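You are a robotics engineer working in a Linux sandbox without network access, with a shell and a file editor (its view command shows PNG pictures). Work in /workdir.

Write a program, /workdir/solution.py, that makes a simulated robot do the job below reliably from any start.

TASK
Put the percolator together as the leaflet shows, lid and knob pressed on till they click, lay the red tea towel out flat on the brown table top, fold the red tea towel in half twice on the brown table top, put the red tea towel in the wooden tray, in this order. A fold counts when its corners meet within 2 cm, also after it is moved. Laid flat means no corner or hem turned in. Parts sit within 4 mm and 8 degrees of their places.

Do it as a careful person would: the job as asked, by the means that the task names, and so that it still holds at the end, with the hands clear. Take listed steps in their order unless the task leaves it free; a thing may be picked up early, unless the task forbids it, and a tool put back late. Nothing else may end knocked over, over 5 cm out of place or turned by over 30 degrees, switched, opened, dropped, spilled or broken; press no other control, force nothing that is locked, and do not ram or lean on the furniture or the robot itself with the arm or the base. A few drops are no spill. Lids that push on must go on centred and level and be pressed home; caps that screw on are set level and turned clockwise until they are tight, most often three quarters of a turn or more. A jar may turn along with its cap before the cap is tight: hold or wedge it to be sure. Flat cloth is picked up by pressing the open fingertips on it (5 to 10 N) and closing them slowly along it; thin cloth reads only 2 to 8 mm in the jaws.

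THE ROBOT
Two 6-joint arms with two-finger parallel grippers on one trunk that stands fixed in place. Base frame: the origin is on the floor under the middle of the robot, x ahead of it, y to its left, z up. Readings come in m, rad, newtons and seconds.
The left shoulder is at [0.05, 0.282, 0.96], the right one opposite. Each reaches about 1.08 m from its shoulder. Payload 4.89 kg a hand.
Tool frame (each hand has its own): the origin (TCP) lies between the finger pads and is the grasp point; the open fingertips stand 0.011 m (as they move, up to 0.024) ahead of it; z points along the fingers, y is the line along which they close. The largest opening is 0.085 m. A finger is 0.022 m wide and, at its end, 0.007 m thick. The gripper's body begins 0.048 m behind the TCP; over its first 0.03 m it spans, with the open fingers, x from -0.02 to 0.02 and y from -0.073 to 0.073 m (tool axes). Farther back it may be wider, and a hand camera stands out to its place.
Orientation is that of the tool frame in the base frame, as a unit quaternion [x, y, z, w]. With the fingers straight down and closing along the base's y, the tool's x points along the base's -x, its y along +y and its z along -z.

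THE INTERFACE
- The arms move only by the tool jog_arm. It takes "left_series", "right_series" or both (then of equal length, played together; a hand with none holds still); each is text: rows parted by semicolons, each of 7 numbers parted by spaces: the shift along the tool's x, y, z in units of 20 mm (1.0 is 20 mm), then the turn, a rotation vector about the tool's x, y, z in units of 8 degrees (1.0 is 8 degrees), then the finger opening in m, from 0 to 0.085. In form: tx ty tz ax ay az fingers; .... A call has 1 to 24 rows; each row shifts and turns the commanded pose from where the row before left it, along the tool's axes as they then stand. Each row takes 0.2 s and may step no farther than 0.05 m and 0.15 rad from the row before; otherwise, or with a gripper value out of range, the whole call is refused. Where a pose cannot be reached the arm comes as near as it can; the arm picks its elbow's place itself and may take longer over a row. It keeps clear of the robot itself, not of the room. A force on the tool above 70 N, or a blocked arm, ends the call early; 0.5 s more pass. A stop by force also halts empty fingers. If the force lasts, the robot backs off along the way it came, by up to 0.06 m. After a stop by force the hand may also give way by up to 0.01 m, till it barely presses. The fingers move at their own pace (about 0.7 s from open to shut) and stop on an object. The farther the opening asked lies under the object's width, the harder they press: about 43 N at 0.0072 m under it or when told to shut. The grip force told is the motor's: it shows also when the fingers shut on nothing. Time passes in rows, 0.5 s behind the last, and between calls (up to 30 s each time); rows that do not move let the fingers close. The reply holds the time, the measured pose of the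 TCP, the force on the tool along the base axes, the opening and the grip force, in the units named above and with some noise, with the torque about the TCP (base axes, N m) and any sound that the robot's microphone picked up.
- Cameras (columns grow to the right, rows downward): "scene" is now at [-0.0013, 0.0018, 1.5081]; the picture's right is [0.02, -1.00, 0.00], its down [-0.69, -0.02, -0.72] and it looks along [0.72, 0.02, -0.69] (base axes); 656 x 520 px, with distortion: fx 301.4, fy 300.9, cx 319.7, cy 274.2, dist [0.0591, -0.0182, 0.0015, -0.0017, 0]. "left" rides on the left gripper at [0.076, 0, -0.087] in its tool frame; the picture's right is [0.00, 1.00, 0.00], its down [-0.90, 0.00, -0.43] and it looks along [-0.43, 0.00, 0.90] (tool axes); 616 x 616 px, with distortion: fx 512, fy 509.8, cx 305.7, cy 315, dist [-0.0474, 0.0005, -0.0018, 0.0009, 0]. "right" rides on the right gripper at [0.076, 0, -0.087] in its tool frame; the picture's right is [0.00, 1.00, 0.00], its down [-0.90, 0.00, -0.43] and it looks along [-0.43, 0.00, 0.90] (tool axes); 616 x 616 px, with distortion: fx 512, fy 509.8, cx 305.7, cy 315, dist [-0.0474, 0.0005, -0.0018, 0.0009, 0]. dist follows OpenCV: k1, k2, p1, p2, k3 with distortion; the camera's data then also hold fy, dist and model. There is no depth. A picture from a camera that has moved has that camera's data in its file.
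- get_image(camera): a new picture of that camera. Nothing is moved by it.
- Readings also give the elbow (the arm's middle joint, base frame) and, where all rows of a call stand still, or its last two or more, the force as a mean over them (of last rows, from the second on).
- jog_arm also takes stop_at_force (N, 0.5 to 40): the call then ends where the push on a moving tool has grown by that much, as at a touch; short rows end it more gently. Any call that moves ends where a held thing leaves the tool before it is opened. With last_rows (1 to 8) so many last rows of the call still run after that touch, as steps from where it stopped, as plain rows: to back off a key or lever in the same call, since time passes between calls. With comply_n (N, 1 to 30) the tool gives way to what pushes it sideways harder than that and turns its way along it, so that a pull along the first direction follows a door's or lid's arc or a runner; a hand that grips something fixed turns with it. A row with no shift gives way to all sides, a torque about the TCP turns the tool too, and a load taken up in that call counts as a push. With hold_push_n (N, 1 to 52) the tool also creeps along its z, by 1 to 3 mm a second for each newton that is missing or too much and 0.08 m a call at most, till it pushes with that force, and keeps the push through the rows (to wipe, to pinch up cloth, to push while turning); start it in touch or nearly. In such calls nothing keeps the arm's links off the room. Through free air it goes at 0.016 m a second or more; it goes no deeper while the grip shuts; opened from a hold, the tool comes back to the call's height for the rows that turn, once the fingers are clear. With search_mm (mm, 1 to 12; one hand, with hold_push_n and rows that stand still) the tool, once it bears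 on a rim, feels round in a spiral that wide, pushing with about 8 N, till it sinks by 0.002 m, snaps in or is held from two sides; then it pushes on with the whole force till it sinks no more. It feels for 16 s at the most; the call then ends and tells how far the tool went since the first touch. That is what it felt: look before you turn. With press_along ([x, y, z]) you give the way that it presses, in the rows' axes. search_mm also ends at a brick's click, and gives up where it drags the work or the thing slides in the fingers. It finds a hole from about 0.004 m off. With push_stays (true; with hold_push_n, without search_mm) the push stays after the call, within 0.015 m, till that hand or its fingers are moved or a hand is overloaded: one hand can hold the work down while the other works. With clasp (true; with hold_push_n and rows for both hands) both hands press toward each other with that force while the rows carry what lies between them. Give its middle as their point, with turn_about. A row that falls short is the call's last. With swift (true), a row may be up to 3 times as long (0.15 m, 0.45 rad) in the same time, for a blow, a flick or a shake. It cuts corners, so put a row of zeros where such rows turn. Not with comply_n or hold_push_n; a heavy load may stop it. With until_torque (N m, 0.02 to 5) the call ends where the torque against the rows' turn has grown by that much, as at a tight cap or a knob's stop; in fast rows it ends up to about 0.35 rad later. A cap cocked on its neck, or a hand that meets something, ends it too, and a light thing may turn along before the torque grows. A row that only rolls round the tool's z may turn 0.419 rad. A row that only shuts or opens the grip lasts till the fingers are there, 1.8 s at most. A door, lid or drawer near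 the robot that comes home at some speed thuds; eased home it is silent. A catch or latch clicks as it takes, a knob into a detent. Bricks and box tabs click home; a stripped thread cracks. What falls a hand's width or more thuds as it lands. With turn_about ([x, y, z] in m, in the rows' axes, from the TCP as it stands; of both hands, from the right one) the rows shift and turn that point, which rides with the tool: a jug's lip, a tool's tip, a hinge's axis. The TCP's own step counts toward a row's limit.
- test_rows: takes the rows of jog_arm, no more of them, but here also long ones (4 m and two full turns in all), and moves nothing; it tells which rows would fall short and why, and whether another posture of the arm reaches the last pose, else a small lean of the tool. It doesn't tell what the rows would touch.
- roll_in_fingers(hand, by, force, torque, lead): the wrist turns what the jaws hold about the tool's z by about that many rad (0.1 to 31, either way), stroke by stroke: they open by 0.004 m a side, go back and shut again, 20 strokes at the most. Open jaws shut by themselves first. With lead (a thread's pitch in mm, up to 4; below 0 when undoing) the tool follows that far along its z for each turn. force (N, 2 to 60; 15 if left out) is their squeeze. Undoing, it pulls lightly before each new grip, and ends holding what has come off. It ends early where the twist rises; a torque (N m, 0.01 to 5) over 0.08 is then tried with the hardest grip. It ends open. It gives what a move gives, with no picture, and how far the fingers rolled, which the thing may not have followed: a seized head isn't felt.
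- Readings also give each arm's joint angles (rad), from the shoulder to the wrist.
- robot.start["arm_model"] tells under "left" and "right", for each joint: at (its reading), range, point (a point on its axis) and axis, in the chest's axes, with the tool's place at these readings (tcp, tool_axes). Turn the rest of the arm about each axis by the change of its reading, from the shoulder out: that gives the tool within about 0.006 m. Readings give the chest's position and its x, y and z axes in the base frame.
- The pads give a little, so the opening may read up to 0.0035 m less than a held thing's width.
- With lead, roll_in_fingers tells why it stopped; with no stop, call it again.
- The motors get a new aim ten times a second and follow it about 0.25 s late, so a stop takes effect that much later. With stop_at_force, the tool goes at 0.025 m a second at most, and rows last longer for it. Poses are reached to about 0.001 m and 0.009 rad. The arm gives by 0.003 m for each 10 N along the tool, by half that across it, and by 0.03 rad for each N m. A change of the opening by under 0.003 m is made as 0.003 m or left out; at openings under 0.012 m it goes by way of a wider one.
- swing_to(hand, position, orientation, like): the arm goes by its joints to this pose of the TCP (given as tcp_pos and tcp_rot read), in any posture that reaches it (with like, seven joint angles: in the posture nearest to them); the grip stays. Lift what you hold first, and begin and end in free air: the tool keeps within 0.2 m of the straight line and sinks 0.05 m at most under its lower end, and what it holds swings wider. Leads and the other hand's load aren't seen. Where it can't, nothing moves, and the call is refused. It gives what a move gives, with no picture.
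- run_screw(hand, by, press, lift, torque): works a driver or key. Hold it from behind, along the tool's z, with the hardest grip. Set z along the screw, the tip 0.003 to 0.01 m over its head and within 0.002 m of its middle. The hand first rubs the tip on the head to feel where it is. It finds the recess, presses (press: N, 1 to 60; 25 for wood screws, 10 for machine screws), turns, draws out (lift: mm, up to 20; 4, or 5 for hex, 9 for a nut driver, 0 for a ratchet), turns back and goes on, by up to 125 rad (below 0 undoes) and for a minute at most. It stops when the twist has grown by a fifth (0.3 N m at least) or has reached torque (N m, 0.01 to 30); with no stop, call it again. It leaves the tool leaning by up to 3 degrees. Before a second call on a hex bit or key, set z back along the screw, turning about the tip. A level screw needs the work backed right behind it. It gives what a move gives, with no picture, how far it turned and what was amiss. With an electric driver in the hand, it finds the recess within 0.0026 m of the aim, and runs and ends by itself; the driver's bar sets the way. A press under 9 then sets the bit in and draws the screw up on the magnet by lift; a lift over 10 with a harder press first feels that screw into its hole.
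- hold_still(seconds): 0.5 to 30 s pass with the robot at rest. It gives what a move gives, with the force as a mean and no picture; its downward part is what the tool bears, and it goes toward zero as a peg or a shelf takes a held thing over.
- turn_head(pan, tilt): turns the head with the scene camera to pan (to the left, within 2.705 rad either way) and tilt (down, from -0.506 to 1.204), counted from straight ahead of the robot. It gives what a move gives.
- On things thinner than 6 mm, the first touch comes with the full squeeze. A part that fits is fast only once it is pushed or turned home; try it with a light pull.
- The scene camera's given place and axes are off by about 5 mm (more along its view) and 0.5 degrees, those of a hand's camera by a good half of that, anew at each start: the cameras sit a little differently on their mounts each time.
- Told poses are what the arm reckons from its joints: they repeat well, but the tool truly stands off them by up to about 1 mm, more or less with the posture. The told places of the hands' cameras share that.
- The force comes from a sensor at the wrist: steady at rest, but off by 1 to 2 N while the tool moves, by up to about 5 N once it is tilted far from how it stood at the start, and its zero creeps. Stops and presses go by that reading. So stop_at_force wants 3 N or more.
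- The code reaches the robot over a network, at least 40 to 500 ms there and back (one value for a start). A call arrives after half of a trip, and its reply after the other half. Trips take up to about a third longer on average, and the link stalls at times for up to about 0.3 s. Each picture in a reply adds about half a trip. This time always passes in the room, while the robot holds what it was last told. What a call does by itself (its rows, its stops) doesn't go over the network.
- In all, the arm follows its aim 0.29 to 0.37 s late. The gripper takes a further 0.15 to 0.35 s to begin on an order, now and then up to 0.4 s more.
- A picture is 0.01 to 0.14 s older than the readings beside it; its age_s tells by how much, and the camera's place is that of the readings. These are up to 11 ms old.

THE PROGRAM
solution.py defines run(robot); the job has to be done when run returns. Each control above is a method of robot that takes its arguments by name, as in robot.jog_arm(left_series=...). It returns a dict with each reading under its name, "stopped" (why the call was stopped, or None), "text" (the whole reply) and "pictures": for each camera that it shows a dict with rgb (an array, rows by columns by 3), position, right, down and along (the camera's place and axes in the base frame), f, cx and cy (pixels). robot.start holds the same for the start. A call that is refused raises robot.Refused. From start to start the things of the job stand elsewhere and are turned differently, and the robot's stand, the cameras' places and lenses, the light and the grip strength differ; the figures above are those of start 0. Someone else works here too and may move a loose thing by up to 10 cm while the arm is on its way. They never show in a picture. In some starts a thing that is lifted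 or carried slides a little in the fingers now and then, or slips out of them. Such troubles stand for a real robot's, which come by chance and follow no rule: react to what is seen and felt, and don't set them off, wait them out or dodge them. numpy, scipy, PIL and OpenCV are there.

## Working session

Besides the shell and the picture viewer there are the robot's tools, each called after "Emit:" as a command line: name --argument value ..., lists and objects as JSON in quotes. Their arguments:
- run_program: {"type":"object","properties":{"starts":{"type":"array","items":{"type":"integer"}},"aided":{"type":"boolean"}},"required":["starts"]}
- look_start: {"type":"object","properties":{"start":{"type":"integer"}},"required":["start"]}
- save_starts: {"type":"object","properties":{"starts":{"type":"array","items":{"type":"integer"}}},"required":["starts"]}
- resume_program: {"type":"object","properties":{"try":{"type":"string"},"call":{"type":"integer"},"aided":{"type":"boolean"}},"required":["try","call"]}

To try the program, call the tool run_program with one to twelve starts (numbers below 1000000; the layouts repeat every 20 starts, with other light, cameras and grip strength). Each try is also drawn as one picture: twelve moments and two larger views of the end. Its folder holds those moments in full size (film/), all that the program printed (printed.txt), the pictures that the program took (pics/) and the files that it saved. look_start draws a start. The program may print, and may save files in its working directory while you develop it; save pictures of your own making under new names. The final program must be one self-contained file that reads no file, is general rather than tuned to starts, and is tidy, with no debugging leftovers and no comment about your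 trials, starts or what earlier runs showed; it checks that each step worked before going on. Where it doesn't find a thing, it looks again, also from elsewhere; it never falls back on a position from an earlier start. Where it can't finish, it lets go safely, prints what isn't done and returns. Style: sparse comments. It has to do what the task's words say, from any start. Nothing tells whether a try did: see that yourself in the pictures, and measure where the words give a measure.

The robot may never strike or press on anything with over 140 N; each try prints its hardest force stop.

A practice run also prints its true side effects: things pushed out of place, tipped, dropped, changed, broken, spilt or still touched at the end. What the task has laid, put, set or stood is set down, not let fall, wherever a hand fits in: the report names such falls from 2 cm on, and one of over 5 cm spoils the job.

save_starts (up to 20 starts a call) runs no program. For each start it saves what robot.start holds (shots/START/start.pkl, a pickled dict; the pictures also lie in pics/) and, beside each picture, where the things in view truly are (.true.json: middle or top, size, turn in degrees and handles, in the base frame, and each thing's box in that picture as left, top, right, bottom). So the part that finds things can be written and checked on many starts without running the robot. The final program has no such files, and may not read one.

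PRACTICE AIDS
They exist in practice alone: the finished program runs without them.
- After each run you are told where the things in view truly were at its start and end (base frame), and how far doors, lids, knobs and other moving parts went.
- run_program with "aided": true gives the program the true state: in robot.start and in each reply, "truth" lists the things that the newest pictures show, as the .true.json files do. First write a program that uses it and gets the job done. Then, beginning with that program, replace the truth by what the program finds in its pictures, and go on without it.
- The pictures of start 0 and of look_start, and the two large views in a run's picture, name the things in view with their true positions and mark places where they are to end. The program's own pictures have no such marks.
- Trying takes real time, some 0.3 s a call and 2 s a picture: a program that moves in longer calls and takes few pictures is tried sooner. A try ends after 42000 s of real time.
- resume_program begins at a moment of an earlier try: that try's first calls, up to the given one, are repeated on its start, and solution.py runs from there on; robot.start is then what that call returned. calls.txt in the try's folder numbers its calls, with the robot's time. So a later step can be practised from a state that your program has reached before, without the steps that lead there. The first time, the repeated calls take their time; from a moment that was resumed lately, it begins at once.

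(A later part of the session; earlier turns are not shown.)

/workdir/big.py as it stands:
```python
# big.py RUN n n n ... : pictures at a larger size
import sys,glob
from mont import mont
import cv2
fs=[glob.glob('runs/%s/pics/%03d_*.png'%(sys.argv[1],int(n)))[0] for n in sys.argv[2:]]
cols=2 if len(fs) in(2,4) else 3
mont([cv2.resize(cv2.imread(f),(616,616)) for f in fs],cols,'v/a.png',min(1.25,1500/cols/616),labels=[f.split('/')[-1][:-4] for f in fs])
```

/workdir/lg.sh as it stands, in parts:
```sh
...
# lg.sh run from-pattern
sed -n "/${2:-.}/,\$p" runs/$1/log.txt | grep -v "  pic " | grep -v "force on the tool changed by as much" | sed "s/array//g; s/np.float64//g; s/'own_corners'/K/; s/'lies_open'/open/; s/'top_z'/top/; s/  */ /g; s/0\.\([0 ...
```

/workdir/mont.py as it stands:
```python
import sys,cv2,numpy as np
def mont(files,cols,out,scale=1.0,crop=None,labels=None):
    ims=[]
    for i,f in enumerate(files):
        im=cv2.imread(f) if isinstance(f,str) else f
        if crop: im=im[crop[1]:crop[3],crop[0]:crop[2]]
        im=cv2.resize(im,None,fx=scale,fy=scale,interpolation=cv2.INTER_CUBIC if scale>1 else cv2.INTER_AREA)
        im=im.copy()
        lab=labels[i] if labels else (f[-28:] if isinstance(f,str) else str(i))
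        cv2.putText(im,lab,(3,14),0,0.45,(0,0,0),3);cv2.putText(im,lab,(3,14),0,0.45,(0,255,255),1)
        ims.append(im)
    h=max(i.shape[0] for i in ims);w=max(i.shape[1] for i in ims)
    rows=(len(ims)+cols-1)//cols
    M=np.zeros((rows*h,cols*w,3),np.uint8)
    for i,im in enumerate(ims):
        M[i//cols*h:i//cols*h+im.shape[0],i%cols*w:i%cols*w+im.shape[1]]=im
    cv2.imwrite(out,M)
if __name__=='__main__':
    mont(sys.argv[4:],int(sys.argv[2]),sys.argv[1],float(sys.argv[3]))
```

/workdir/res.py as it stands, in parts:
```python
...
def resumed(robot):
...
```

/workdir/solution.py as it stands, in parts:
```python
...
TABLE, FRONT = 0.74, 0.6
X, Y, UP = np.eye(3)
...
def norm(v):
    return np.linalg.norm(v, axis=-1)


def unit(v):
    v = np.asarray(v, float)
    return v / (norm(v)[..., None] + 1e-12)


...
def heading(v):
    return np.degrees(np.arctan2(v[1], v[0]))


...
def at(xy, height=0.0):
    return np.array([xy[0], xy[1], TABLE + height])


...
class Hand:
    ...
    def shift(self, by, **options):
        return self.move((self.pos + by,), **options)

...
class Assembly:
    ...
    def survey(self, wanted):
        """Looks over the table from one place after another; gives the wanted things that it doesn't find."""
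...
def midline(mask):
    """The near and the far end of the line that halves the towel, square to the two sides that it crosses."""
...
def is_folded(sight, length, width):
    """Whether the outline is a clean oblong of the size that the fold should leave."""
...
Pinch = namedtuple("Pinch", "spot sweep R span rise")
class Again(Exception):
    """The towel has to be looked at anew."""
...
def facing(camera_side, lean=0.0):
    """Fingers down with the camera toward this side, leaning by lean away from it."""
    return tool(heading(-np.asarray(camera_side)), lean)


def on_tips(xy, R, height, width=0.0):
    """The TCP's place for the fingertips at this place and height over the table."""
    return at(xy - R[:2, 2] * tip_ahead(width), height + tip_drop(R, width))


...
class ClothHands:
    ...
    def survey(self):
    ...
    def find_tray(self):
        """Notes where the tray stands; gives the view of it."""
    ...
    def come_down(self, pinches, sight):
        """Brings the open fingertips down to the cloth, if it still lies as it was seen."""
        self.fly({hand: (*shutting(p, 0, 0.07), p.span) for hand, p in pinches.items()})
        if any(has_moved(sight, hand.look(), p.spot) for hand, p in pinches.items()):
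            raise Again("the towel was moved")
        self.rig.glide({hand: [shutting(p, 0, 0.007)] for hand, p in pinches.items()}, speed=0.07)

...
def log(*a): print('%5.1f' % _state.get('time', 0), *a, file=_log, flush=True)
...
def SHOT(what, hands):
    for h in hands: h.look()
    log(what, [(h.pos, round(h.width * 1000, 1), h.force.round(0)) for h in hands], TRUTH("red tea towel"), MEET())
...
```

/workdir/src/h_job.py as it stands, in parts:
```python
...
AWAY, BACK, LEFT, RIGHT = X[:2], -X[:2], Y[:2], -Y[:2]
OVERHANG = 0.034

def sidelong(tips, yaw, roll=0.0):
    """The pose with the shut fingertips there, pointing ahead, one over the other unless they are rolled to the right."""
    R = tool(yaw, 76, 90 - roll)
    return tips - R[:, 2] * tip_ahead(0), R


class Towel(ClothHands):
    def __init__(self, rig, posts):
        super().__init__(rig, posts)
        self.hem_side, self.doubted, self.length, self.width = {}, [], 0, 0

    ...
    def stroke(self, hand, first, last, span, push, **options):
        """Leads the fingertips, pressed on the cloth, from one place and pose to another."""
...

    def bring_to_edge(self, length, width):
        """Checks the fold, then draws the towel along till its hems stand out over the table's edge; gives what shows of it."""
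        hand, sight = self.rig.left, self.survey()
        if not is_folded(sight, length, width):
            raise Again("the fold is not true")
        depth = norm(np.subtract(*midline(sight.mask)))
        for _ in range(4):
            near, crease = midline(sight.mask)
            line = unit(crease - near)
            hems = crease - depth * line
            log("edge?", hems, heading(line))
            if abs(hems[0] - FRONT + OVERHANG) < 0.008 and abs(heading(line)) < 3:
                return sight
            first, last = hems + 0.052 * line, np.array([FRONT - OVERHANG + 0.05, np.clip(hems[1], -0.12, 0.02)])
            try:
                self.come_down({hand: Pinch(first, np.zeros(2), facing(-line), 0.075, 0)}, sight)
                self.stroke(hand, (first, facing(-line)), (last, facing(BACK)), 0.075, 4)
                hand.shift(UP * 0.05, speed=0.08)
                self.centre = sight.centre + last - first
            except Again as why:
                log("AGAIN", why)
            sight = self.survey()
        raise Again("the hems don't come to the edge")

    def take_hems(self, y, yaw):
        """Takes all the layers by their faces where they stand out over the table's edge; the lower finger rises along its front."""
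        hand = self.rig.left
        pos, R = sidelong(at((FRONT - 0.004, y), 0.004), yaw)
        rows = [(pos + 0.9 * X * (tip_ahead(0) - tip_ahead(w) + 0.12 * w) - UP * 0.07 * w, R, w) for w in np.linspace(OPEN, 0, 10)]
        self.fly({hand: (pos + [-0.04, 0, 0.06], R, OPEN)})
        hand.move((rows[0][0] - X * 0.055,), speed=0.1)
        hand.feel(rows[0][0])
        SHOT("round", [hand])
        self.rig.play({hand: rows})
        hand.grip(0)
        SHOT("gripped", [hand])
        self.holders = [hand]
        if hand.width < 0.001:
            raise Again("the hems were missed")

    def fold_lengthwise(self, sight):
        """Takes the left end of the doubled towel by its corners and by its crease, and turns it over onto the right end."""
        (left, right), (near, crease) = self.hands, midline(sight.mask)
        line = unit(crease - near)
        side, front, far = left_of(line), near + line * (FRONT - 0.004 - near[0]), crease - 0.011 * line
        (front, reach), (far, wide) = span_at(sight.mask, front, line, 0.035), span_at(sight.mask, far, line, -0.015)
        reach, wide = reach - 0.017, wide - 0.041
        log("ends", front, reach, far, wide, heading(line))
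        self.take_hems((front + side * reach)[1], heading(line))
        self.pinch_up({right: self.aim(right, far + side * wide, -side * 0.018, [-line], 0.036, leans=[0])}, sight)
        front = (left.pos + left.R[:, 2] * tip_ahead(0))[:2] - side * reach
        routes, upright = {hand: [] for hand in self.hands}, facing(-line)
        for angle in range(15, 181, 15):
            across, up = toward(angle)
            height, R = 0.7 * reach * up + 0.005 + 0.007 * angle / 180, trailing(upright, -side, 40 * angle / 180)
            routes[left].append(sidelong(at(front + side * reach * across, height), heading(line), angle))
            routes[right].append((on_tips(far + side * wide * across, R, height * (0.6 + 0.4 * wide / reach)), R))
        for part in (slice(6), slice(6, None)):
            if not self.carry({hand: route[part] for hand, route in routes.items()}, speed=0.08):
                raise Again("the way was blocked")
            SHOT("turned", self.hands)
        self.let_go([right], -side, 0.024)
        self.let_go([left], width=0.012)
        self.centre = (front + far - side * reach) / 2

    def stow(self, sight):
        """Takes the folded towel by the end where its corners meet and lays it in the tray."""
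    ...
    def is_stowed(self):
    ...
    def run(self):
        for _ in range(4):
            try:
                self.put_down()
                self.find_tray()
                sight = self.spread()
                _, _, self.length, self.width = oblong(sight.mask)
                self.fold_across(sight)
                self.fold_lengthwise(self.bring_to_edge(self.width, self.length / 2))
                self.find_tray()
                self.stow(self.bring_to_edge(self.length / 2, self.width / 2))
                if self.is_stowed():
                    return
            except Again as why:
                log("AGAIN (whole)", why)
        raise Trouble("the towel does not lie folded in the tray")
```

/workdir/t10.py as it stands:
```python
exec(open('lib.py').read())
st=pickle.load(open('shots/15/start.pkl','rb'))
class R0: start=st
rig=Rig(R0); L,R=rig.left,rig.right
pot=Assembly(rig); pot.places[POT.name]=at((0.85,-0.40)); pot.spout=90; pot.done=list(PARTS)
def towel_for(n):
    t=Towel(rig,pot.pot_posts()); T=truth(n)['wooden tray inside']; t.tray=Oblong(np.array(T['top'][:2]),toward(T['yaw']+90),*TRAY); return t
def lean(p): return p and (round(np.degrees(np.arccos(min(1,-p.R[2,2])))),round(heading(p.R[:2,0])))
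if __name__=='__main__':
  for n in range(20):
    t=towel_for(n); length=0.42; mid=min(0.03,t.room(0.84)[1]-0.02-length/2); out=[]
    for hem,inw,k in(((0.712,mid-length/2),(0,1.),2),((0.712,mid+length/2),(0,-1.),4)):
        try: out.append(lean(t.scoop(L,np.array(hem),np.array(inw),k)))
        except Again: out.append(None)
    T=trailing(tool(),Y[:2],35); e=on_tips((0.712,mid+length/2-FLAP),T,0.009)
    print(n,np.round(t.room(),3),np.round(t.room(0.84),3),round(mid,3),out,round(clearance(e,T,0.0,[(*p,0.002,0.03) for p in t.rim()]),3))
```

View /workdir/v/a.png

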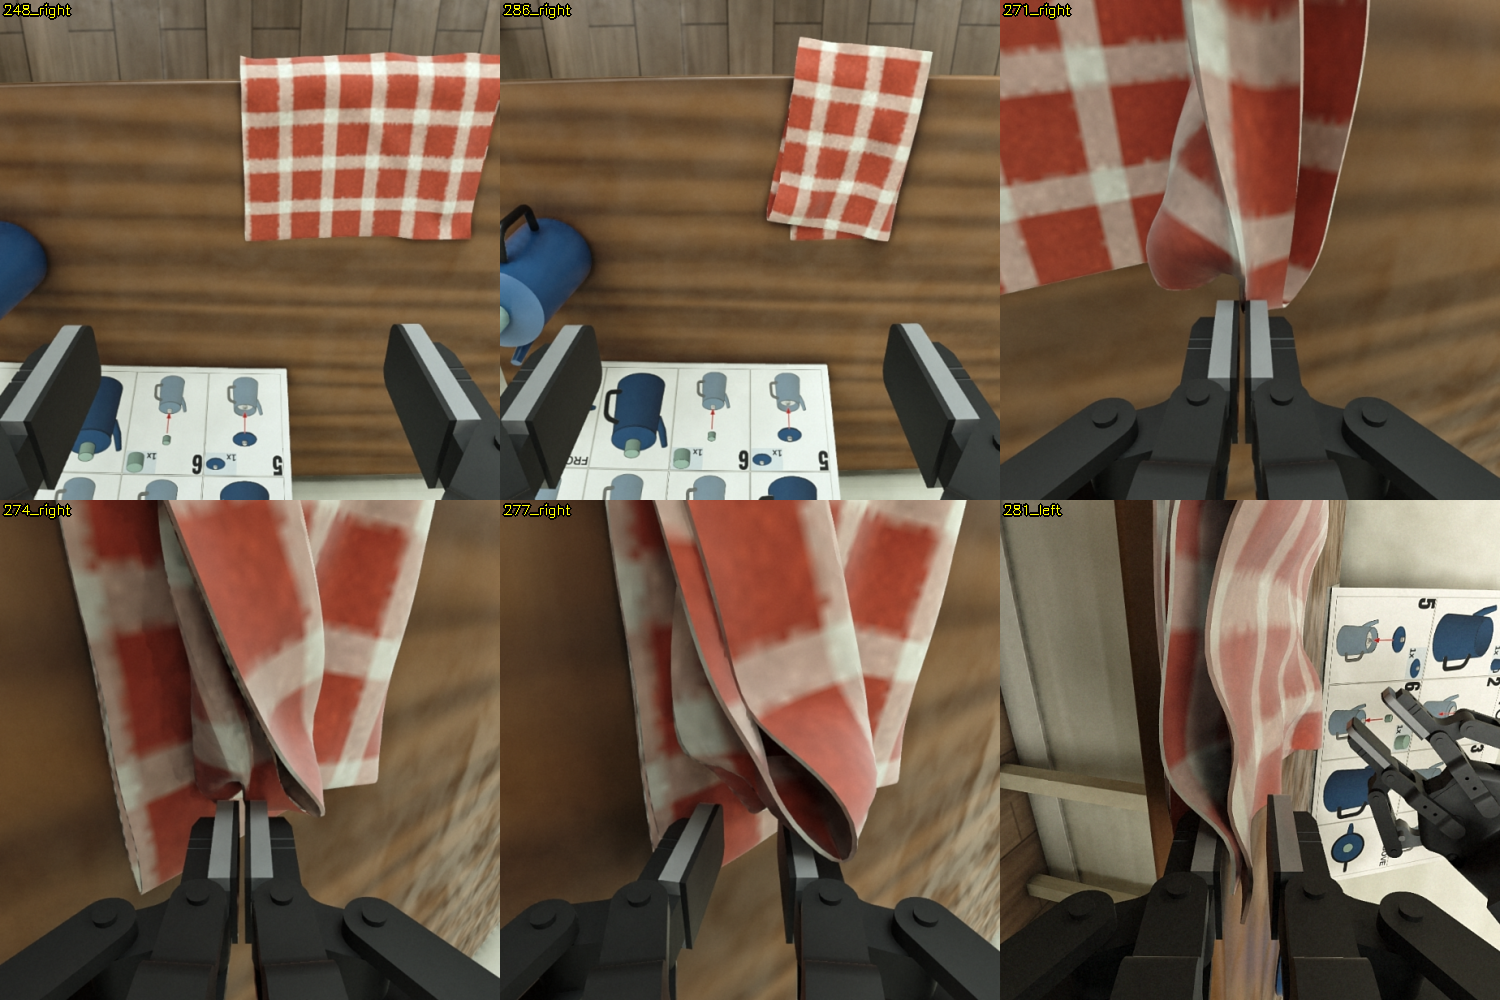

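```bash
cd /workdir; python3 - <<'E'
s=open('src/h_job.py').read()
a=s.index('    def bring_to_edge(self'); b=s.index('    def take_hems(self')
s=s[:a]+'''    def check_fold(self, sight, length, width):
        if not is_folded(sight, length, width):
            raise Again("the fold is not true")
        self.depth = norm(np.subtract(*midline(sight.mask)))
        return sight

    def tug(self, sight, goal, tolerance=0.006):
        """Draws the folded towel along till it lies square with its hems at this x; gives what shows of it then."""
        hand = self.rig.left
        for _ in range(4):
            near, crease = midline(sight.mask)
            line = unit(crease - near)
            hems = crease - self.depth * line
            log("edge?", hems, heading(line))
            if abs(hems[0] - goal) < tolerance and abs(heading(line)) < 500 * tolerance:
                return sight
            ahead = max(0.052, FRONT + 0.02 - hems[0]) if goal < hems[0] else self.depth - 0.04
            first, last = hems + ahead * line, np.array([goal + ahead - 0.002 * (goal < hems[0]), np.clip(hems[1], -0.12, 0.02)])
            try:
                self.come_down({hand: Pinch(first, np.zeros(2), facing(-line), 0.075, 0)}, sight)
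                self.stroke(hand, (first, facing(-line)), (last, facing(BACK)), 0.075, 4)
                hand.shift(UP * 0.05, speed=0.08)
                self.centre = sight.centre + last - first
            except Again as why:
                log("AGAIN", why)
            sight = self.survey()
        raise Again("the towel does not come along")

'''+s[b:]
s=s.replace('''            routes[left].append(sidelong(at(front + side * reach * across, height), heading(line), angle))
            routes[right].append((on_tips(far + side * wide * across, R, height * (0.6 + 0.4 * wide / reach)), R))''',
'''            slack = (1 - across) / 2
            routes[left].append(sidelong(at(front + side * reach * across + line * 0.003 * slack, height), heading(line), angle))
            routes[right].append((on_tips(far + side * (wide * across + 0.03 * slack), R, height * (0.6 + 0.4 * wide / reach)), R))''')
s=s.replace('''                self.fold_lengthwise(self.bring_to_edge(self.width, self.length / 2))
                self.find_tray()
                self.stow(self.bring_to_edge(self.length / 2, self.width / 2))
''','''                sight = self.check_fold(self.survey(), self.width, self.length / 2)
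                self.fold_lengthwise(self.tug(sight, FRONT - OVERHANG))
                sight = self.check_fold(self.tug(self.survey(), FRONT + 0.03, 0.018), self.length / 2, self.width / 2)
                self.stow(self.tug(sight, FRONT - OVERHANG))
''')
s=s.replace("OVERHANG = 0.034","OVERHANG = 0.032")
s=s.replace("self.hem_side, self.doubted, self.length, self.width = {}, [], 0, 0","self.hem_side, self.doubted, self.length, self.width, self.depth = {}, [], 0, 0, 0")
open('src/h_job.py','w').write(s)
E
cat > dev/x4.py <<'E'
def run(robot):
    rig,pot,towel=resumed(robot); towel.length,towel.width=0.42,0.28; towel.centre=np.array([0.69,-0.03]); towel.depth=0.207
    try:
        towel.fold_lengthwise(towel.survey())
        s=towel.tug(towel.survey(), FRONT+0.03, 0.018); SHOT('on table',[rig.left])
        try: towel.check_fold(s,0.21,0.14)
        except Again as e: log('AGAIN', e)
        towel.stow(towel.tug(s, FRONT-OVERHANG))
        log('stowed', towel.is_stowed())
    except Again as e: log('AGAIN', e)
E
grep -n "edge?\|folded?" runs/032_start55/log.txt | cut -c1-200; python3 res.py 010_start55 dev/x4.py; python3 -m pyflakes solution.py
```

```text
python3.13: No module named pyflakes
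```

Emit:
resume_program --try "032_start55" --call 205 --aided true

```text
start 55: the program ran to its end; ended at 513 s after 77 calls; force stops 0; side effects: none; picture: runs/035_start55/film.png
truly, at the start (base frame, m): percolator pot middle [0.802, -0.204, 0.802], turned 174.0 degrees; pump stem middle [0.657, 0.053, 0.798], turned -151.0 degrees; grounds basket middle [0.888, -0.45, 0.759], turned -70.0 degrees; spreader disc middle [0.685, -0.053, 0.747], turned 28.0 degrees; percolator lid middle [0.725, -0.394, 0.754], turned 33.0 degrees; lid knob middle [0.671, -0.207, 0.753], turned -172.0 degrees; red tea towel middle [0.901, 0.158, 0.759], its own corners [[0.801, 0.152, 0.741], [0.894, 0.202, 0.741], [1.053, 0.233, 0.741], [0.909, 0.085, 0.741]], 28% lying open; brown table top top [0.91, 0.1, 0.74], turned -90.0 degrees; wooden tray inside top [0.802, 0.432, 0.744], turned -86.0 degrees
truly, at the end (base frame, m): percolator pot middle [0.802, -0.459, 0.802], turned 173.0 degrees; percolator lid middle [0.804, -0.46, 0.873], turned 46.0 degrees; lid knob middle [0.804, -0.46, 0.89], turned -177.0 degrees; red tea towel middle [0.786, 0.44, 0.751], its own corners [[0.688, 0.414, 0.747], [0.696, 0.363, 0.748], [0.694, 0.363, 0.759], [0.69, 0.403, 0.745]], 26% lying open; brown table top top [0.91, 0.1, 0.74], turned -90.0 degrees; wooden tray inside top [0.802, 0.432, 0.744], turned -86.0 degrees; wooden tray middle [0.802, 0.432, 0.755], turned -86.0 degrees
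```

```bash
cd /workdir; grep -v "  pic " runs/035_start55/log.txt | sed -e "s/'lies_open.*MEET/MEET/" -e "s/np.float64//g" -e "s/{'own_corners'://" | cut -c1-300; ls runs/035_start55/pics/*.png | tr '\n' ' ' | sed 's#runs/035_start55/pics/##g'
```

```text
376.7 sight True [ 0.6934 -0.0256] [([0.783, -0.161], 91, (0.79)), ([0.781, 0.113], 84, (0.52))]  [[0.577, -0.164, 0.736], [0.574, 0.108, 0.735], [0.582, 0.114, 0.724], [0.58, -0.158, 0.732]], 'lies_open': 0.5, 'top_z': 0.751}
376.7 ends [ 0.596  -0.0257] 0.1219 [ 0.7663 -0.0263] 0.09522499999999998 -0.1190602766454312
388.5 round [(array([0.5941, 0.0959, 0.7438]), 85.2, array([ 1., -2., -3.]))]  [[0.577, -0.164, 0.736], [0.574, 0.108, 0.735], [0.582, 0.114, 0.724], [0.58, -0.158, 0.732]], MEET [  8  15 266 272 272 278]
392.6 gripped [(array([0.5726, 0.0968, 0.7502]), 2.4, array([ 1., -2., -1.]))]  [[0.577, -0.164, 0.737], [0.57, 0.108, 0.751], [0.573, 0.113, 0.749], [0.58, -0.158, 0.732]], MEET [  6   8 267 272 272 277]
397.5 moved? 0.0 0.09 0.34 7389 5357
400.1 over [(array([0.7665, 0.0871, 0.7697]), 36.4, array([-0.,  0.,  0.]))]  [[0.577, -0.164, 0.736], [0.57, 0.107, 0.751], [0.573, 0.113, 0.749], [0.58, -0.158, 0.732]], MEET [  7   8 266 272 272 277]
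405.6 level [(-0.3)] [(2.2)]
413.3 shut [(array([0.7662, 0.07  , 0.7665]), 1.6, array([-1.,  2.,  7.]))]  [[0.578, -0.163, 0.738], [0.571, 0.107, 0.751], [0.573, 0.113, 0.749], [0.581, -0.158, 0.733]], MEET [  7   8 266 270 272 276]
415.0 lifted [(array([0.7657, 0.0682, 0.7721]), 1.6, array([-0.,  0.,  0.]))]  [[0.578, -0.163, 0.738], [0.571, 0.107, 0.751], [0.573, 0.113, 0.749], [0.581, -0.158, 0.733]], MEET [  7   8 266 270 272 276]
418.9 turned [(array([ 0.5739, -0.0259,  0.8393]), 2.4, array([ 3., -2., -3.])), (array([ 0.7663, -0.0188,  0.8512]), 1.6, array([-3., -0.,  1.]))]  [[0.578, -0.163, 0.738], [0.574, -0.027, 0.848], [0.579, -0.026, 0.856], [0.581, -0.158, 0.734]], MEET [  7   9 174 175 180 181]
423.1 turned [(array([ 0.5757, -0.1466,  0.7587]), 2.4, array([ 7.,  0., -2.])), (array([ 0.7653, -0.1074,  0.7744]), 2.0, array([-7., -2.,  2.]))]  [[0.579, -0.164, 0.735], [0.574, -0.154, 0.758], [0.577, -0.166, 0.759], [0.582, -0.158, 0.731]], MEET [ 8 12 24 26 28 30]
423.1 down [(array([ 0.7653, -0.1074,  0.7744]), 2.0, array([-7., -2.,  2.]))]  [[0.579, -0.164, 0.735], [0.574, -0.154, 0.758], [0.577, -0.166, 0.759], [0.582, -0.158, 0.731]], MEET [ 8 12 24 26 28 30]
425.9 opened [(array([ 0.7669, -0.1162,  0.7678]), 24.8, array([-1.,  1.,  5.]))]  [[0.578, -0.163, 0.735], [0.571, -0.155, 0.758], [0.574, -0.168, 0.758], [0.581, -0.158, 0.732]], MEET [ 7 13 24 25 28 29]
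428.1 down [(array([ 0.5736, -0.1475,  0.7583]), 2.4, array([ 1., -2., -2.]))]  [[0.578, -0.163, 0.735], [0.571, -0.155, 0.758], [0.574, -0.168, 0.758], [0.581, -0.158, 0.732]], MEET [ 7 13 24 25 28 29]
430.6 opened [(array([ 0.5736, -0.1475,  0.7583]), 12.0, array([ 1., -3., -3.]))]  [[0.578, -0.163, 0.729], [0.567, -0.152, 0.754], [0.567, -0.162, 0.757], [0.581, -0.158, 0.728]], MEET [ 6 10 29 30 30 32]
439.6 sight True [ 0.6929 -0.1008] [([0.788, -0.044], 80, (-0.05)), ([0.78, -0.16], 116, (-1.3))]  [[0.576, -0.162, 0.731], [0.571, -0.154, 0.726], [0.567, -0.159, 0.731], [0.579, -0.157, 0.729]], 'lies_open': 0.25, 'top_z': 0.769}
439.6 edge? [ 0.5729 -0.1006] -0.12214774873820801
443.4 moved? 0.0 0.09 0.31 10686 1966
450.3 stroked [(array([ 0.797 , -0.1009,  0.7593]), 75.6, array([-2.,  0.,  5.]))]  [[0.629, -0.162, 0.746], [0.621, -0.154, 0.745], [0.619, -0.157, 0.747], [0.63, -0.156, 0.743]], MEET [ 4  7  9 11 11 12]
455.8 sight True [ 0.7303 -0.0993] [([0.631, -0.023], 91, (0.69)), ([0.621, -0.157], 99, (0.19)), ([0.844, -0.04], 75, (-0.2)), ([0.838, -0.161], 132, (-2.67))]  [[0.629, -0.162, 0.746], [0.621, -0.154, 0.745], [0.619, -0.157, 0.747], [0.63, -0.156, 0.743]], 'lies_open': 0.26, 'top_z': 0.76}
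455.8 edge? [ 0.6298 -0.0964] -1.6549996361556416
455.8 on table [(array([0.6732, 0.0287, 1.1197]), 85.2, array([ 0., -0., -1.]))]  [[0.629, -0.162, 0.746], [0.621, -0.154, 0.745], [0.619, -0.157, 0.747], [0.63, -0.156, 0.743]], MEET [ 4  7  9 11 11 12]
455.8 folded? [ 8.0194 -0.6666] 0.9448144192207422
455.8 edge? [ 0.6256 -0.0963] -1.6549996361556416
459.8 moved? 0.0 0.09 0.32 12946 656
466.8 stroked [(array([ 0.6185, -0.0959,  0.7594]), 75.6, array([ 1., -0.,  3.]))]  [[0.571, -0.16, 0.738], [0.564, -0.152, 0.736], [0.56, -0.156, 0.742], [0.573, -0.155, 0.735]], MEET [ 6  8 10 11 12 15]
471.9 sight True [ 0.6912 -0.0973] [([0.782, -0.036], 79, (-0.01)), ([0.778, -0.151], 124, (-2.48))]  [[0.575, -0.16, 0.726], [0.571, -0.153, 0.72], [0.566, -0.154, 0.724], [0.578, -0.155, 0.724]], 'lies_open': 0.26, 'top_z': 0.759}
471.9 edge? [ 0.5652 -0.0989] 0.7418134508506727
483.7 round [(array([ 0.5929, -0.0866,  0.7435]), 85.2, array([-0., -3., -2.]))]  [[0.575, -0.16, 0.726], [0.571, -0.153, 0.72], [0.566, -0.154, 0.724], [0.578, -0.155, 0.724]], MEET [ 6  6  8 10 11 12]
487.9 gripped [(array([ 0.5727, -0.086 ,  0.75  ]), 4.0, array([ 2., -2., -4.]))]  [[0.569, -0.16, 0.743], [0.561, -0.152, 0.742], [0.559, -0.155, 0.757], [0.571, -0.153, 0.74]], MEET [ 8 10 11 15 18 21]
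498.9 hung [(array([0.9112, 0.451 , 1.0043]), 4.0)]  [[0.885, 0.388, 0.987], [0.904, 0.384, 1.01], [0.913, 0.381, 1.017], [0.87, 0.43, 0.978]], MEET [12 30 42 45 66 76]
504.2 down [(array([0.7313, 0.4392, 0.7802]), 4.0, array([-0., -0., -1.]))]  [[0.708, 0.41, 0.751], [0.727, 0.37, 0.785], [0.741, 0.371, 0.796], [0.713, 0.403, 0.748]], MEET [ 9 18 52 56 64 68]
506.6 opened [(array([0.7313, 0.4394, 0.7803]), 25.2, array([-0., -1., -0.]))]  [[0.704, 0.408, 0.747], [0.709, 0.373, 0.76], [0.72, 0.366, 0.787], [0.709, 0.398, 0.745]], MEET [11 29 30 38 54 60]
513.0 tray [0.813 0.426] 0.4049047529697418 Oblong(centre=array([0.8057, 0.4328]), along=array([0.9974, 0.0725]), length=0.286, width=0.216) 0.6
513.0 stowed? [0.12   0.0776]  [[0.688, 0.414, 0.747], [0.696, 0.363, 0.748], [0.694, 0.363, 0.759], [0.69, 0.403, 0.745]], MEET [11 11 41 43 52 53]
513.0 folded? [ 3.1328 -0.4545] 0.9490038752687461
513.0 stowed True
247_left.png 248_right.png 252_left.png 256_left.png 258_right.png 260_right.png 266_right.png 268_right.png 270_left.png 271_right.png 273_left.png 274_right.png 275_right.png 277_right.png 279_left.png 281_left.png 286_left.png 287_right.png 289_left.png 292_left.png 295_left.png 296_right.png 297_left.png 300_left.png 303_left.png 306_left.png 307_right.png 311_left.png 315_left.png 319_scene.png 321_left.png 323_left.png 326_left.png 
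```

View /workdir/runs/035_start55/film.png

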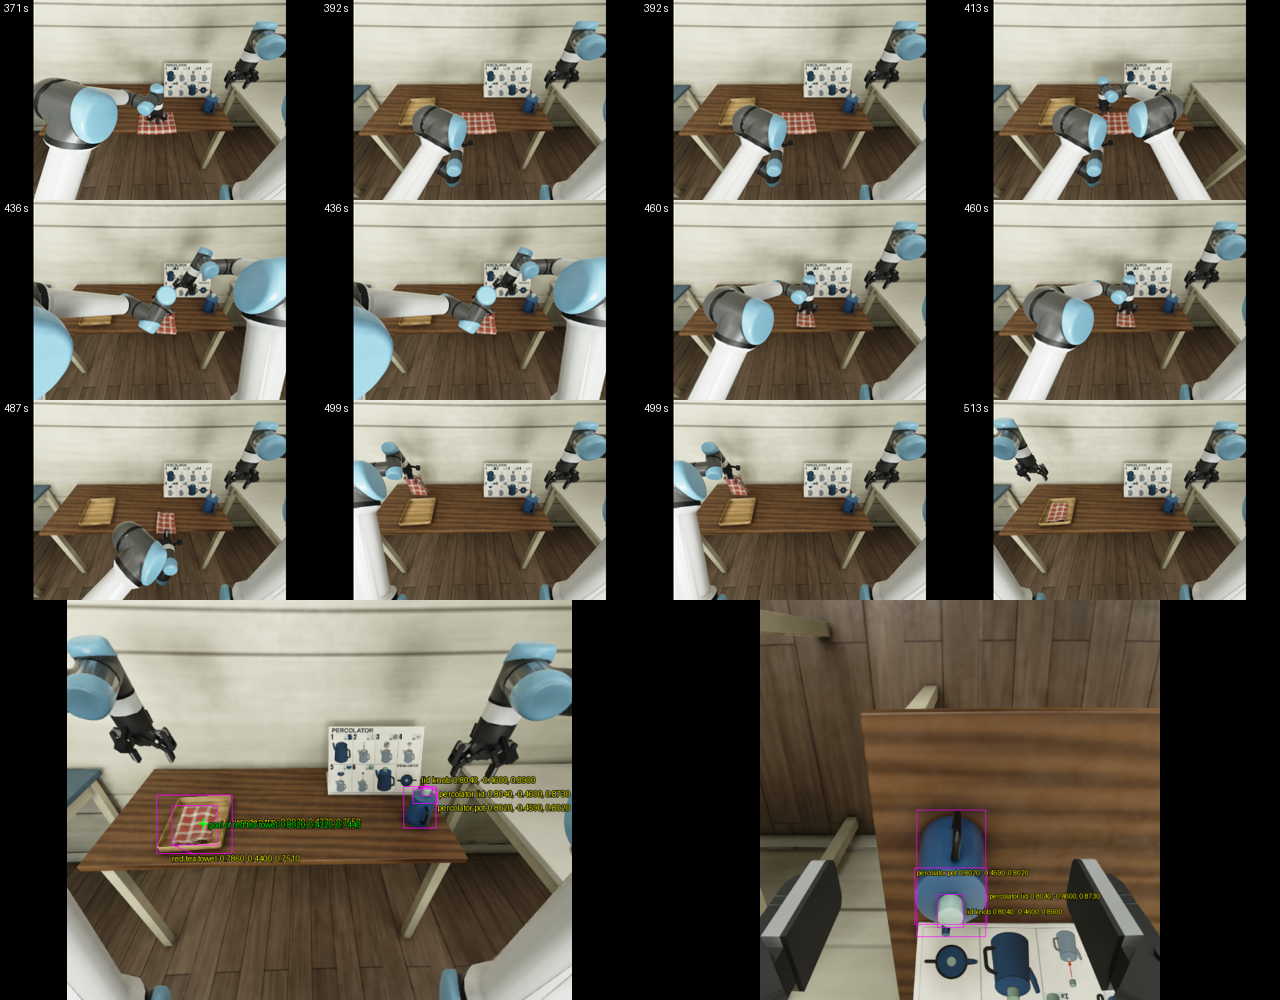

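```bash
cd /workdir; ls -l --time-style=full-iso runs/035_start55/pics/{247,326}*.png runs/035_start55/*.* runs/034_start55/film.png| cut -c30-; grep -n "" runs/035_start55/calls.txt | sed -n '255,290p' | cut -c1-110; python3 big.py 035_start55 296 315 319 321 323 326
```

```text
129 1970-01-01 00:00:00.000000000 +0000 runs/034_start55/film.png
698 1970-01-01 00:00:00.000000000 +0000 runs/035_start55/calls.txt
128 1970-01-01 00:00:00.000000000 +0000 runs/035_start55/film.png
651 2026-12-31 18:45:58.919488166 +0000 runs/035_start55/log.txt
246 1970-01-01 00:00:00.000000000 +0000 runs/035_start55/pics/247_left.png
002 1970-01-01 00:00:00.000000000 +0000 runs/035_start55/pics/326_left.png
  0 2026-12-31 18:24:31.310709582 +0000 runs/035_start55/printed.txt
183 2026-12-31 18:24:30.988362937 +0000 runs/035_start55/solution.py
255:255 456.8 s get_image
256:256 459.8 s jog_arm
257:257 459.9 s get_image
258:258 462.3 s jog_arm
259:259 466.8 s jog_arm
260:260 466.9 s get_image
261:261 469.1 s jog_arm
262:262 471.9 s jog_arm
263:263 472.1 s get_image
264:264 472.3 s get_image
265:265 478.4 s jog_arm
266:266 480.5 s jog_arm
267:267 483.7 s jog_arm
268:268 483.9 s get_image
269:269 486.8 s jog_arm
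270:270 487.9 s jog_arm
271:271 488.0 s get_image
272:272 492.2 s jog_arm
273:273 497.7 s jog_arm
274:274 498.9 s hold_still
275:275 499.0 s get_image
276:276 504.2 s jog_arm
277:277 504.3 s get_image
278:278 506.6 s jog_arm
279:279 506.8 s get_image
280:280 508.9 s jog_arm
281:281 513.0 s jog_arm
282:282 513.1 s get_image
```

View /workdir/v/a.png

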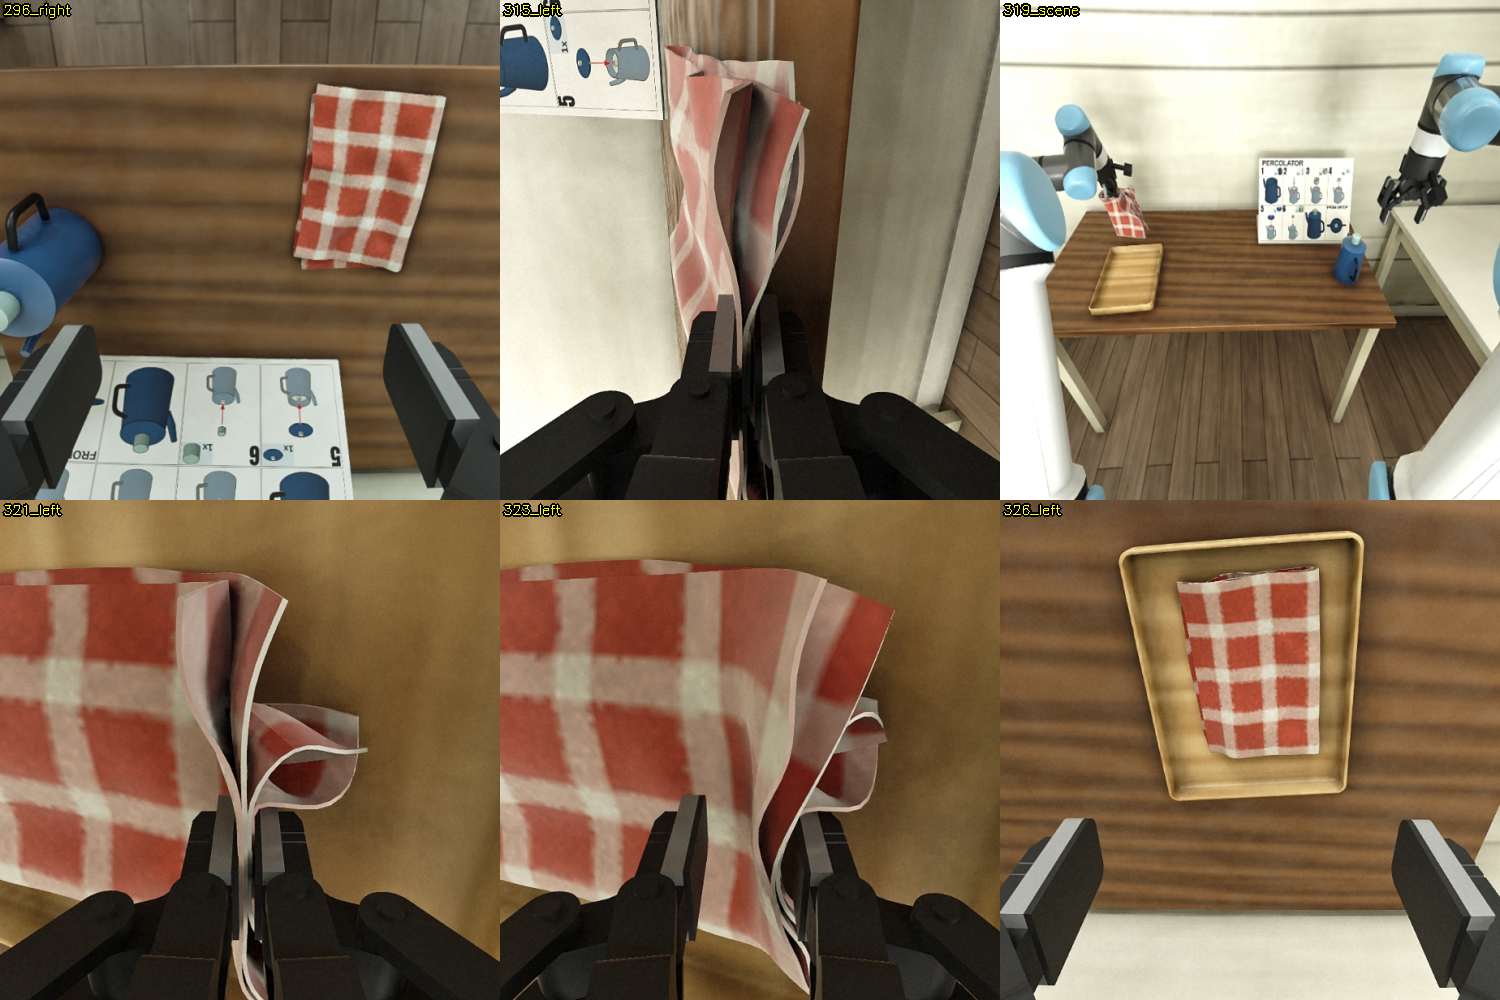

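```bash
cd /workdir; cat fake.py; grep -n "def clearance" -A16 src/*.py
```

```text
# kinematic stand-in for the robot: catches code errors, over-long rows and poses out of reach
exec(open('t10.py').read().split("if __name__")[0])
def arm_balls(h,r):
    p,M,pts,ax=h.chain.forward(np.array(r[h.name+'_joint angles'])[h.chain.used])
    p=np.array(r[h.name+'_tcp_pos']); b=hand_balls(min(OPEN,float(r[h.name+'_width']))); b[:,:3]=p+b[:,:3]@M.T
    k=np.vstack([np.linspace(pts[i],pts[i+1],8) for i in (2,3,4)]+[np.linspace(pts[5],p-0.16*M[:,2],4)])
    return np.vstack([b,np.c_[k,np.full(len(k),0.05)]])
def arm_gap(r):
    a,b=arm_balls(L,r),arm_balls(R,r); d=norm(a[:,None,:3]-b[:,:3])-a[:,None,3]-b[:,3]; i,j=np.unravel_index(d.argmin(),d.shape)
    return round(float(d.min()),3),int(i),int(j)
class Fake:
    class Refused(Exception): pass
    def __init__(s): s.start=dict(st); s.r=dict(st); s.t=0; s.bad=[]; s.grab=0.007; s.low=(9,); s.gap=(9,)
    def jog_arm(s,**kw):
        text=''
        for h in(L,R):
            if h.name+'_series' not in kw: continue
            rows=kw[h.name+'_series']
            if not rows: continue
            p=np.array(s.r[h.name+'_tcp_pos'],float); M=Rot.from_quat(s.r[h.name+'_tcp_rot']).as_matrix(); q=np.array(s.r[h.name+'_joint angles'],float)
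            rows=[np.array(r.split(),float) for r in rows.split(';')]; assert len(rows)<=24
            for r in rows:
                assert norm(r[:3])*0.02<=0.05 and np.radians(norm(r[3:6])*8)<=0.15 and 0<=r[6]<=0.085,r
                p=p+M@r[:3]*0.02; M=M@Rot.from_rotvec(r[3:6]*8,degrees=True).as_matrix()
                k=h.chain.solve(p,M,q[h.chain.used])
                if k is None: s.bad.append((h.name,p.round(3).tolist(),round(np.degrees(np.arccos(min(1,-M[2,2]))))))
                else: q[h.chain.used]=k
                s.low=min(s.low,(round(float(clearance(p,M,r[6],s.posts)),3),h.name,p.round(3).tolist(),round(heading(M[:2,0]))))
            s.r.update({h.name+'_tcp_pos':p,h.name+'_tcp_rot':Rot.from_matrix(M).as_quat(),h.name+'_joint angles':q,h.name+'_width':r[6] or s.grab})
        s.t+=0.2*len(rows)+0.5
        s.gap=min(s.gap,arm_gap(s.r)+(round(s.t),))
        if kw.get('stop_at_force')==4 and 'left_series' in kw and 'right_series' in kw and norm(s.r['left_tcp_pos']-s.r['right_tcp_pos'])>s.taut: return dict(s.r,text='',stopped='force')
        return dict(s.r,text=text,stopped=None)
    def hold_still(s,seconds): return dict(s.r,text='',stopped=None)
    def get_image(s,camera): return {'pictures':st['pictures']}
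def SHOT(*a): pass
SCENE=SHOT
def TRUTH(*a): pass
MEET=TRUTH
has_moved=lambda *a:False
see_tail=lambda *a:(np.array([0.73,0.1]),toward(88))
def rect(c,l,w,yaw=90):
    m=np.zeros(PLAN_SIZE,np.uint8); k=corners_of(Oblong(np.array(c),toward(yaw),l,w)); cv2.fillPoly(m,[((k-PLAN_AT)*1000)[:,::-1].round().astype(np.int32)],1)
    tips=[Tip(k[i],[unit(k[i-1]-k[i]),unit(k[(i+1)%4]-k[i])],90,0.5) for i in range(4)]
    return Sight(m>0,np.ones(PLAN_SIZE,bool),True,np.array(c),tips,[])
def trial(n,name,fn,taut=0.36):
    f=Fake(); f.taut=taut; rig.robot=f; rig.reply=f.r; L.asked=R.asked=OPEN; t=towel_for(n); f.posts=t.posts+[(*p,0.002,0.03) for p in t.rim()]
    try: r=fn(t)
    except (Again,Trouble) as e: r=repr(e)
    print(n,name,r,'t=%.0f'%f.t,f.low,'gap',f.gap,len(f.bad),f.bad[:1],f.bad[-1:])
if __name__=='__main__':
  for n in map(int,sys.argv[1:]):
    t=towel_for(n); m=min(0.03,t.room(0.84)[1]-0.23); m2=min(0,t.room()[1]-0.2)
    def sized(l,w,fn):
        def f(t): t.length,t.width=l,w; return fn(t)
        return f
    trial(n,'fold1',sized(0.42,0.278,lambda t:t.fold_across(rect((0.785,m2),0.415,0.275))))
    trial(n,'fold1s',sized(0.35,0.25,lambda t:t.fold_across(rect((0.785,m2),0.35,0.25))))
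    trial(n,'fold1r',sized(0.42,0.278,lambda t:t.fold_across(rect((0.797,0.005),0.415,0.275))))
    y=min(-0.03,t.room(0.9)[1]-0.17)
    def edge(t):
        ss=[rect((0.735,y),0.275,0.2075,87),rect((0.67,y),0.275,0.2075,90)]; t.survey=lambda:ss.pop(0); return bool(t.bring_to_edge(0.275,0.2075))
    trial(n,'tug',edge)
    trial(n,'fold2',sized(0.42,0.278,lambda t:t.fold_lengthwise(rect((0.67,y),0.275,0.2075,88))))
    trial(n,'fold2s',sized(0.35,0.25,lambda t:t.fold_lengthwise(rect((0.653,y),0.25,0.175,92))))
    trial(n,'stow',sized(0.42,0.278,lambda t:t.stow(rect((0.67,-0.08),0.21,0.137,0))))
    trial(n,'stows',sized(0.35,0.25,lambda t:t.stow(rect((0.653,-0.08),0.175,0.125,0))))
    if len(sys.argv)>3: continue
    trial(n,'near',lambda t:t.take_pair(rect((0.775,m2),0.415,0.275)))
    def far(t): t.doubted=[np.array([0.64,m2+y]) for y in(-0.2,0.2)]; return t.take_pair(rect((0.775,m2),0.415,0.275))
    trial(n,'far',far,0.4)
    for y in (0.1,-0.1):
        def first(t):
            s=rect((0.78,y),0.2,0.1,100); t.take_first(s); h=t.holders[0]; t.overlook(t.centre); return h.name,t.take_second(rect((0.76,-0.1*h.side-0.03),0.2,0.1,70))
        trial(n,'first',first,0.4)
    trial(n,'drag',lambda t:t.drag(rect((0.88,0.12),0.2,0.15)))
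src/e_pot.py:23:def clearance(pos, R, width, posts):
src/e_pot.py-24-    """The least gap between the hand and upright posts (x, y, radius, height)."""
src/e_pot.py-25-    balls, posts = hand_balls(width), np.array(posts)
src/e_pot.py-26-    centres = (pos + balls[:, :3] @ R.T)[:, None]
src/e_pot.py-27-    beside, above = norm(centres[..., :2] - posts[:, :2]) - posts[:, 2], centres[..., 2] - TABLE - posts[:, 3]
src/e_pot.py-28-    return (np.hypot(np.maximum(beside, 0), np.maximum(above, 0)) - balls[:, 3:]).min()
src/e_pot.py-29-
src/e_pot.py-30-
src/e_pot.py-31-def spout_heading(view, foot):
src/e_pot.py-32-    red, yellow, light = chroma(view.rgb)
src/e_pot.py-33-    dark = ((light < np.median(light) - 0.3) & (np.abs(red) < 0.2) & (np.abs(yellow) < 0.2)).astype(np.float32)
src/e_pot.py-34-    body = View.__new__(View)
src/e_pot.py-35-    body.__dict__.update(view.__dict__, mask=view.mask.copy())
src/e_pot.py-36-    body.hide(np.array([foot + [*(r * toward(a)), h] for a in range(0, 360, 15) for r, h in ((0.05, 0), (0.043, 0.125))]), 2)
src/e_pot.py-37-    angles = np.arange(0, 360, 2)
src/e_pot.py-38-    score = 0
src/e_pot.py-39-    for image, outline in ((painted(view, "blue"), [(0.062, 0.078), (0.068, 0.088), (0.074, 0.1), (0.078, 0.11)]),
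```

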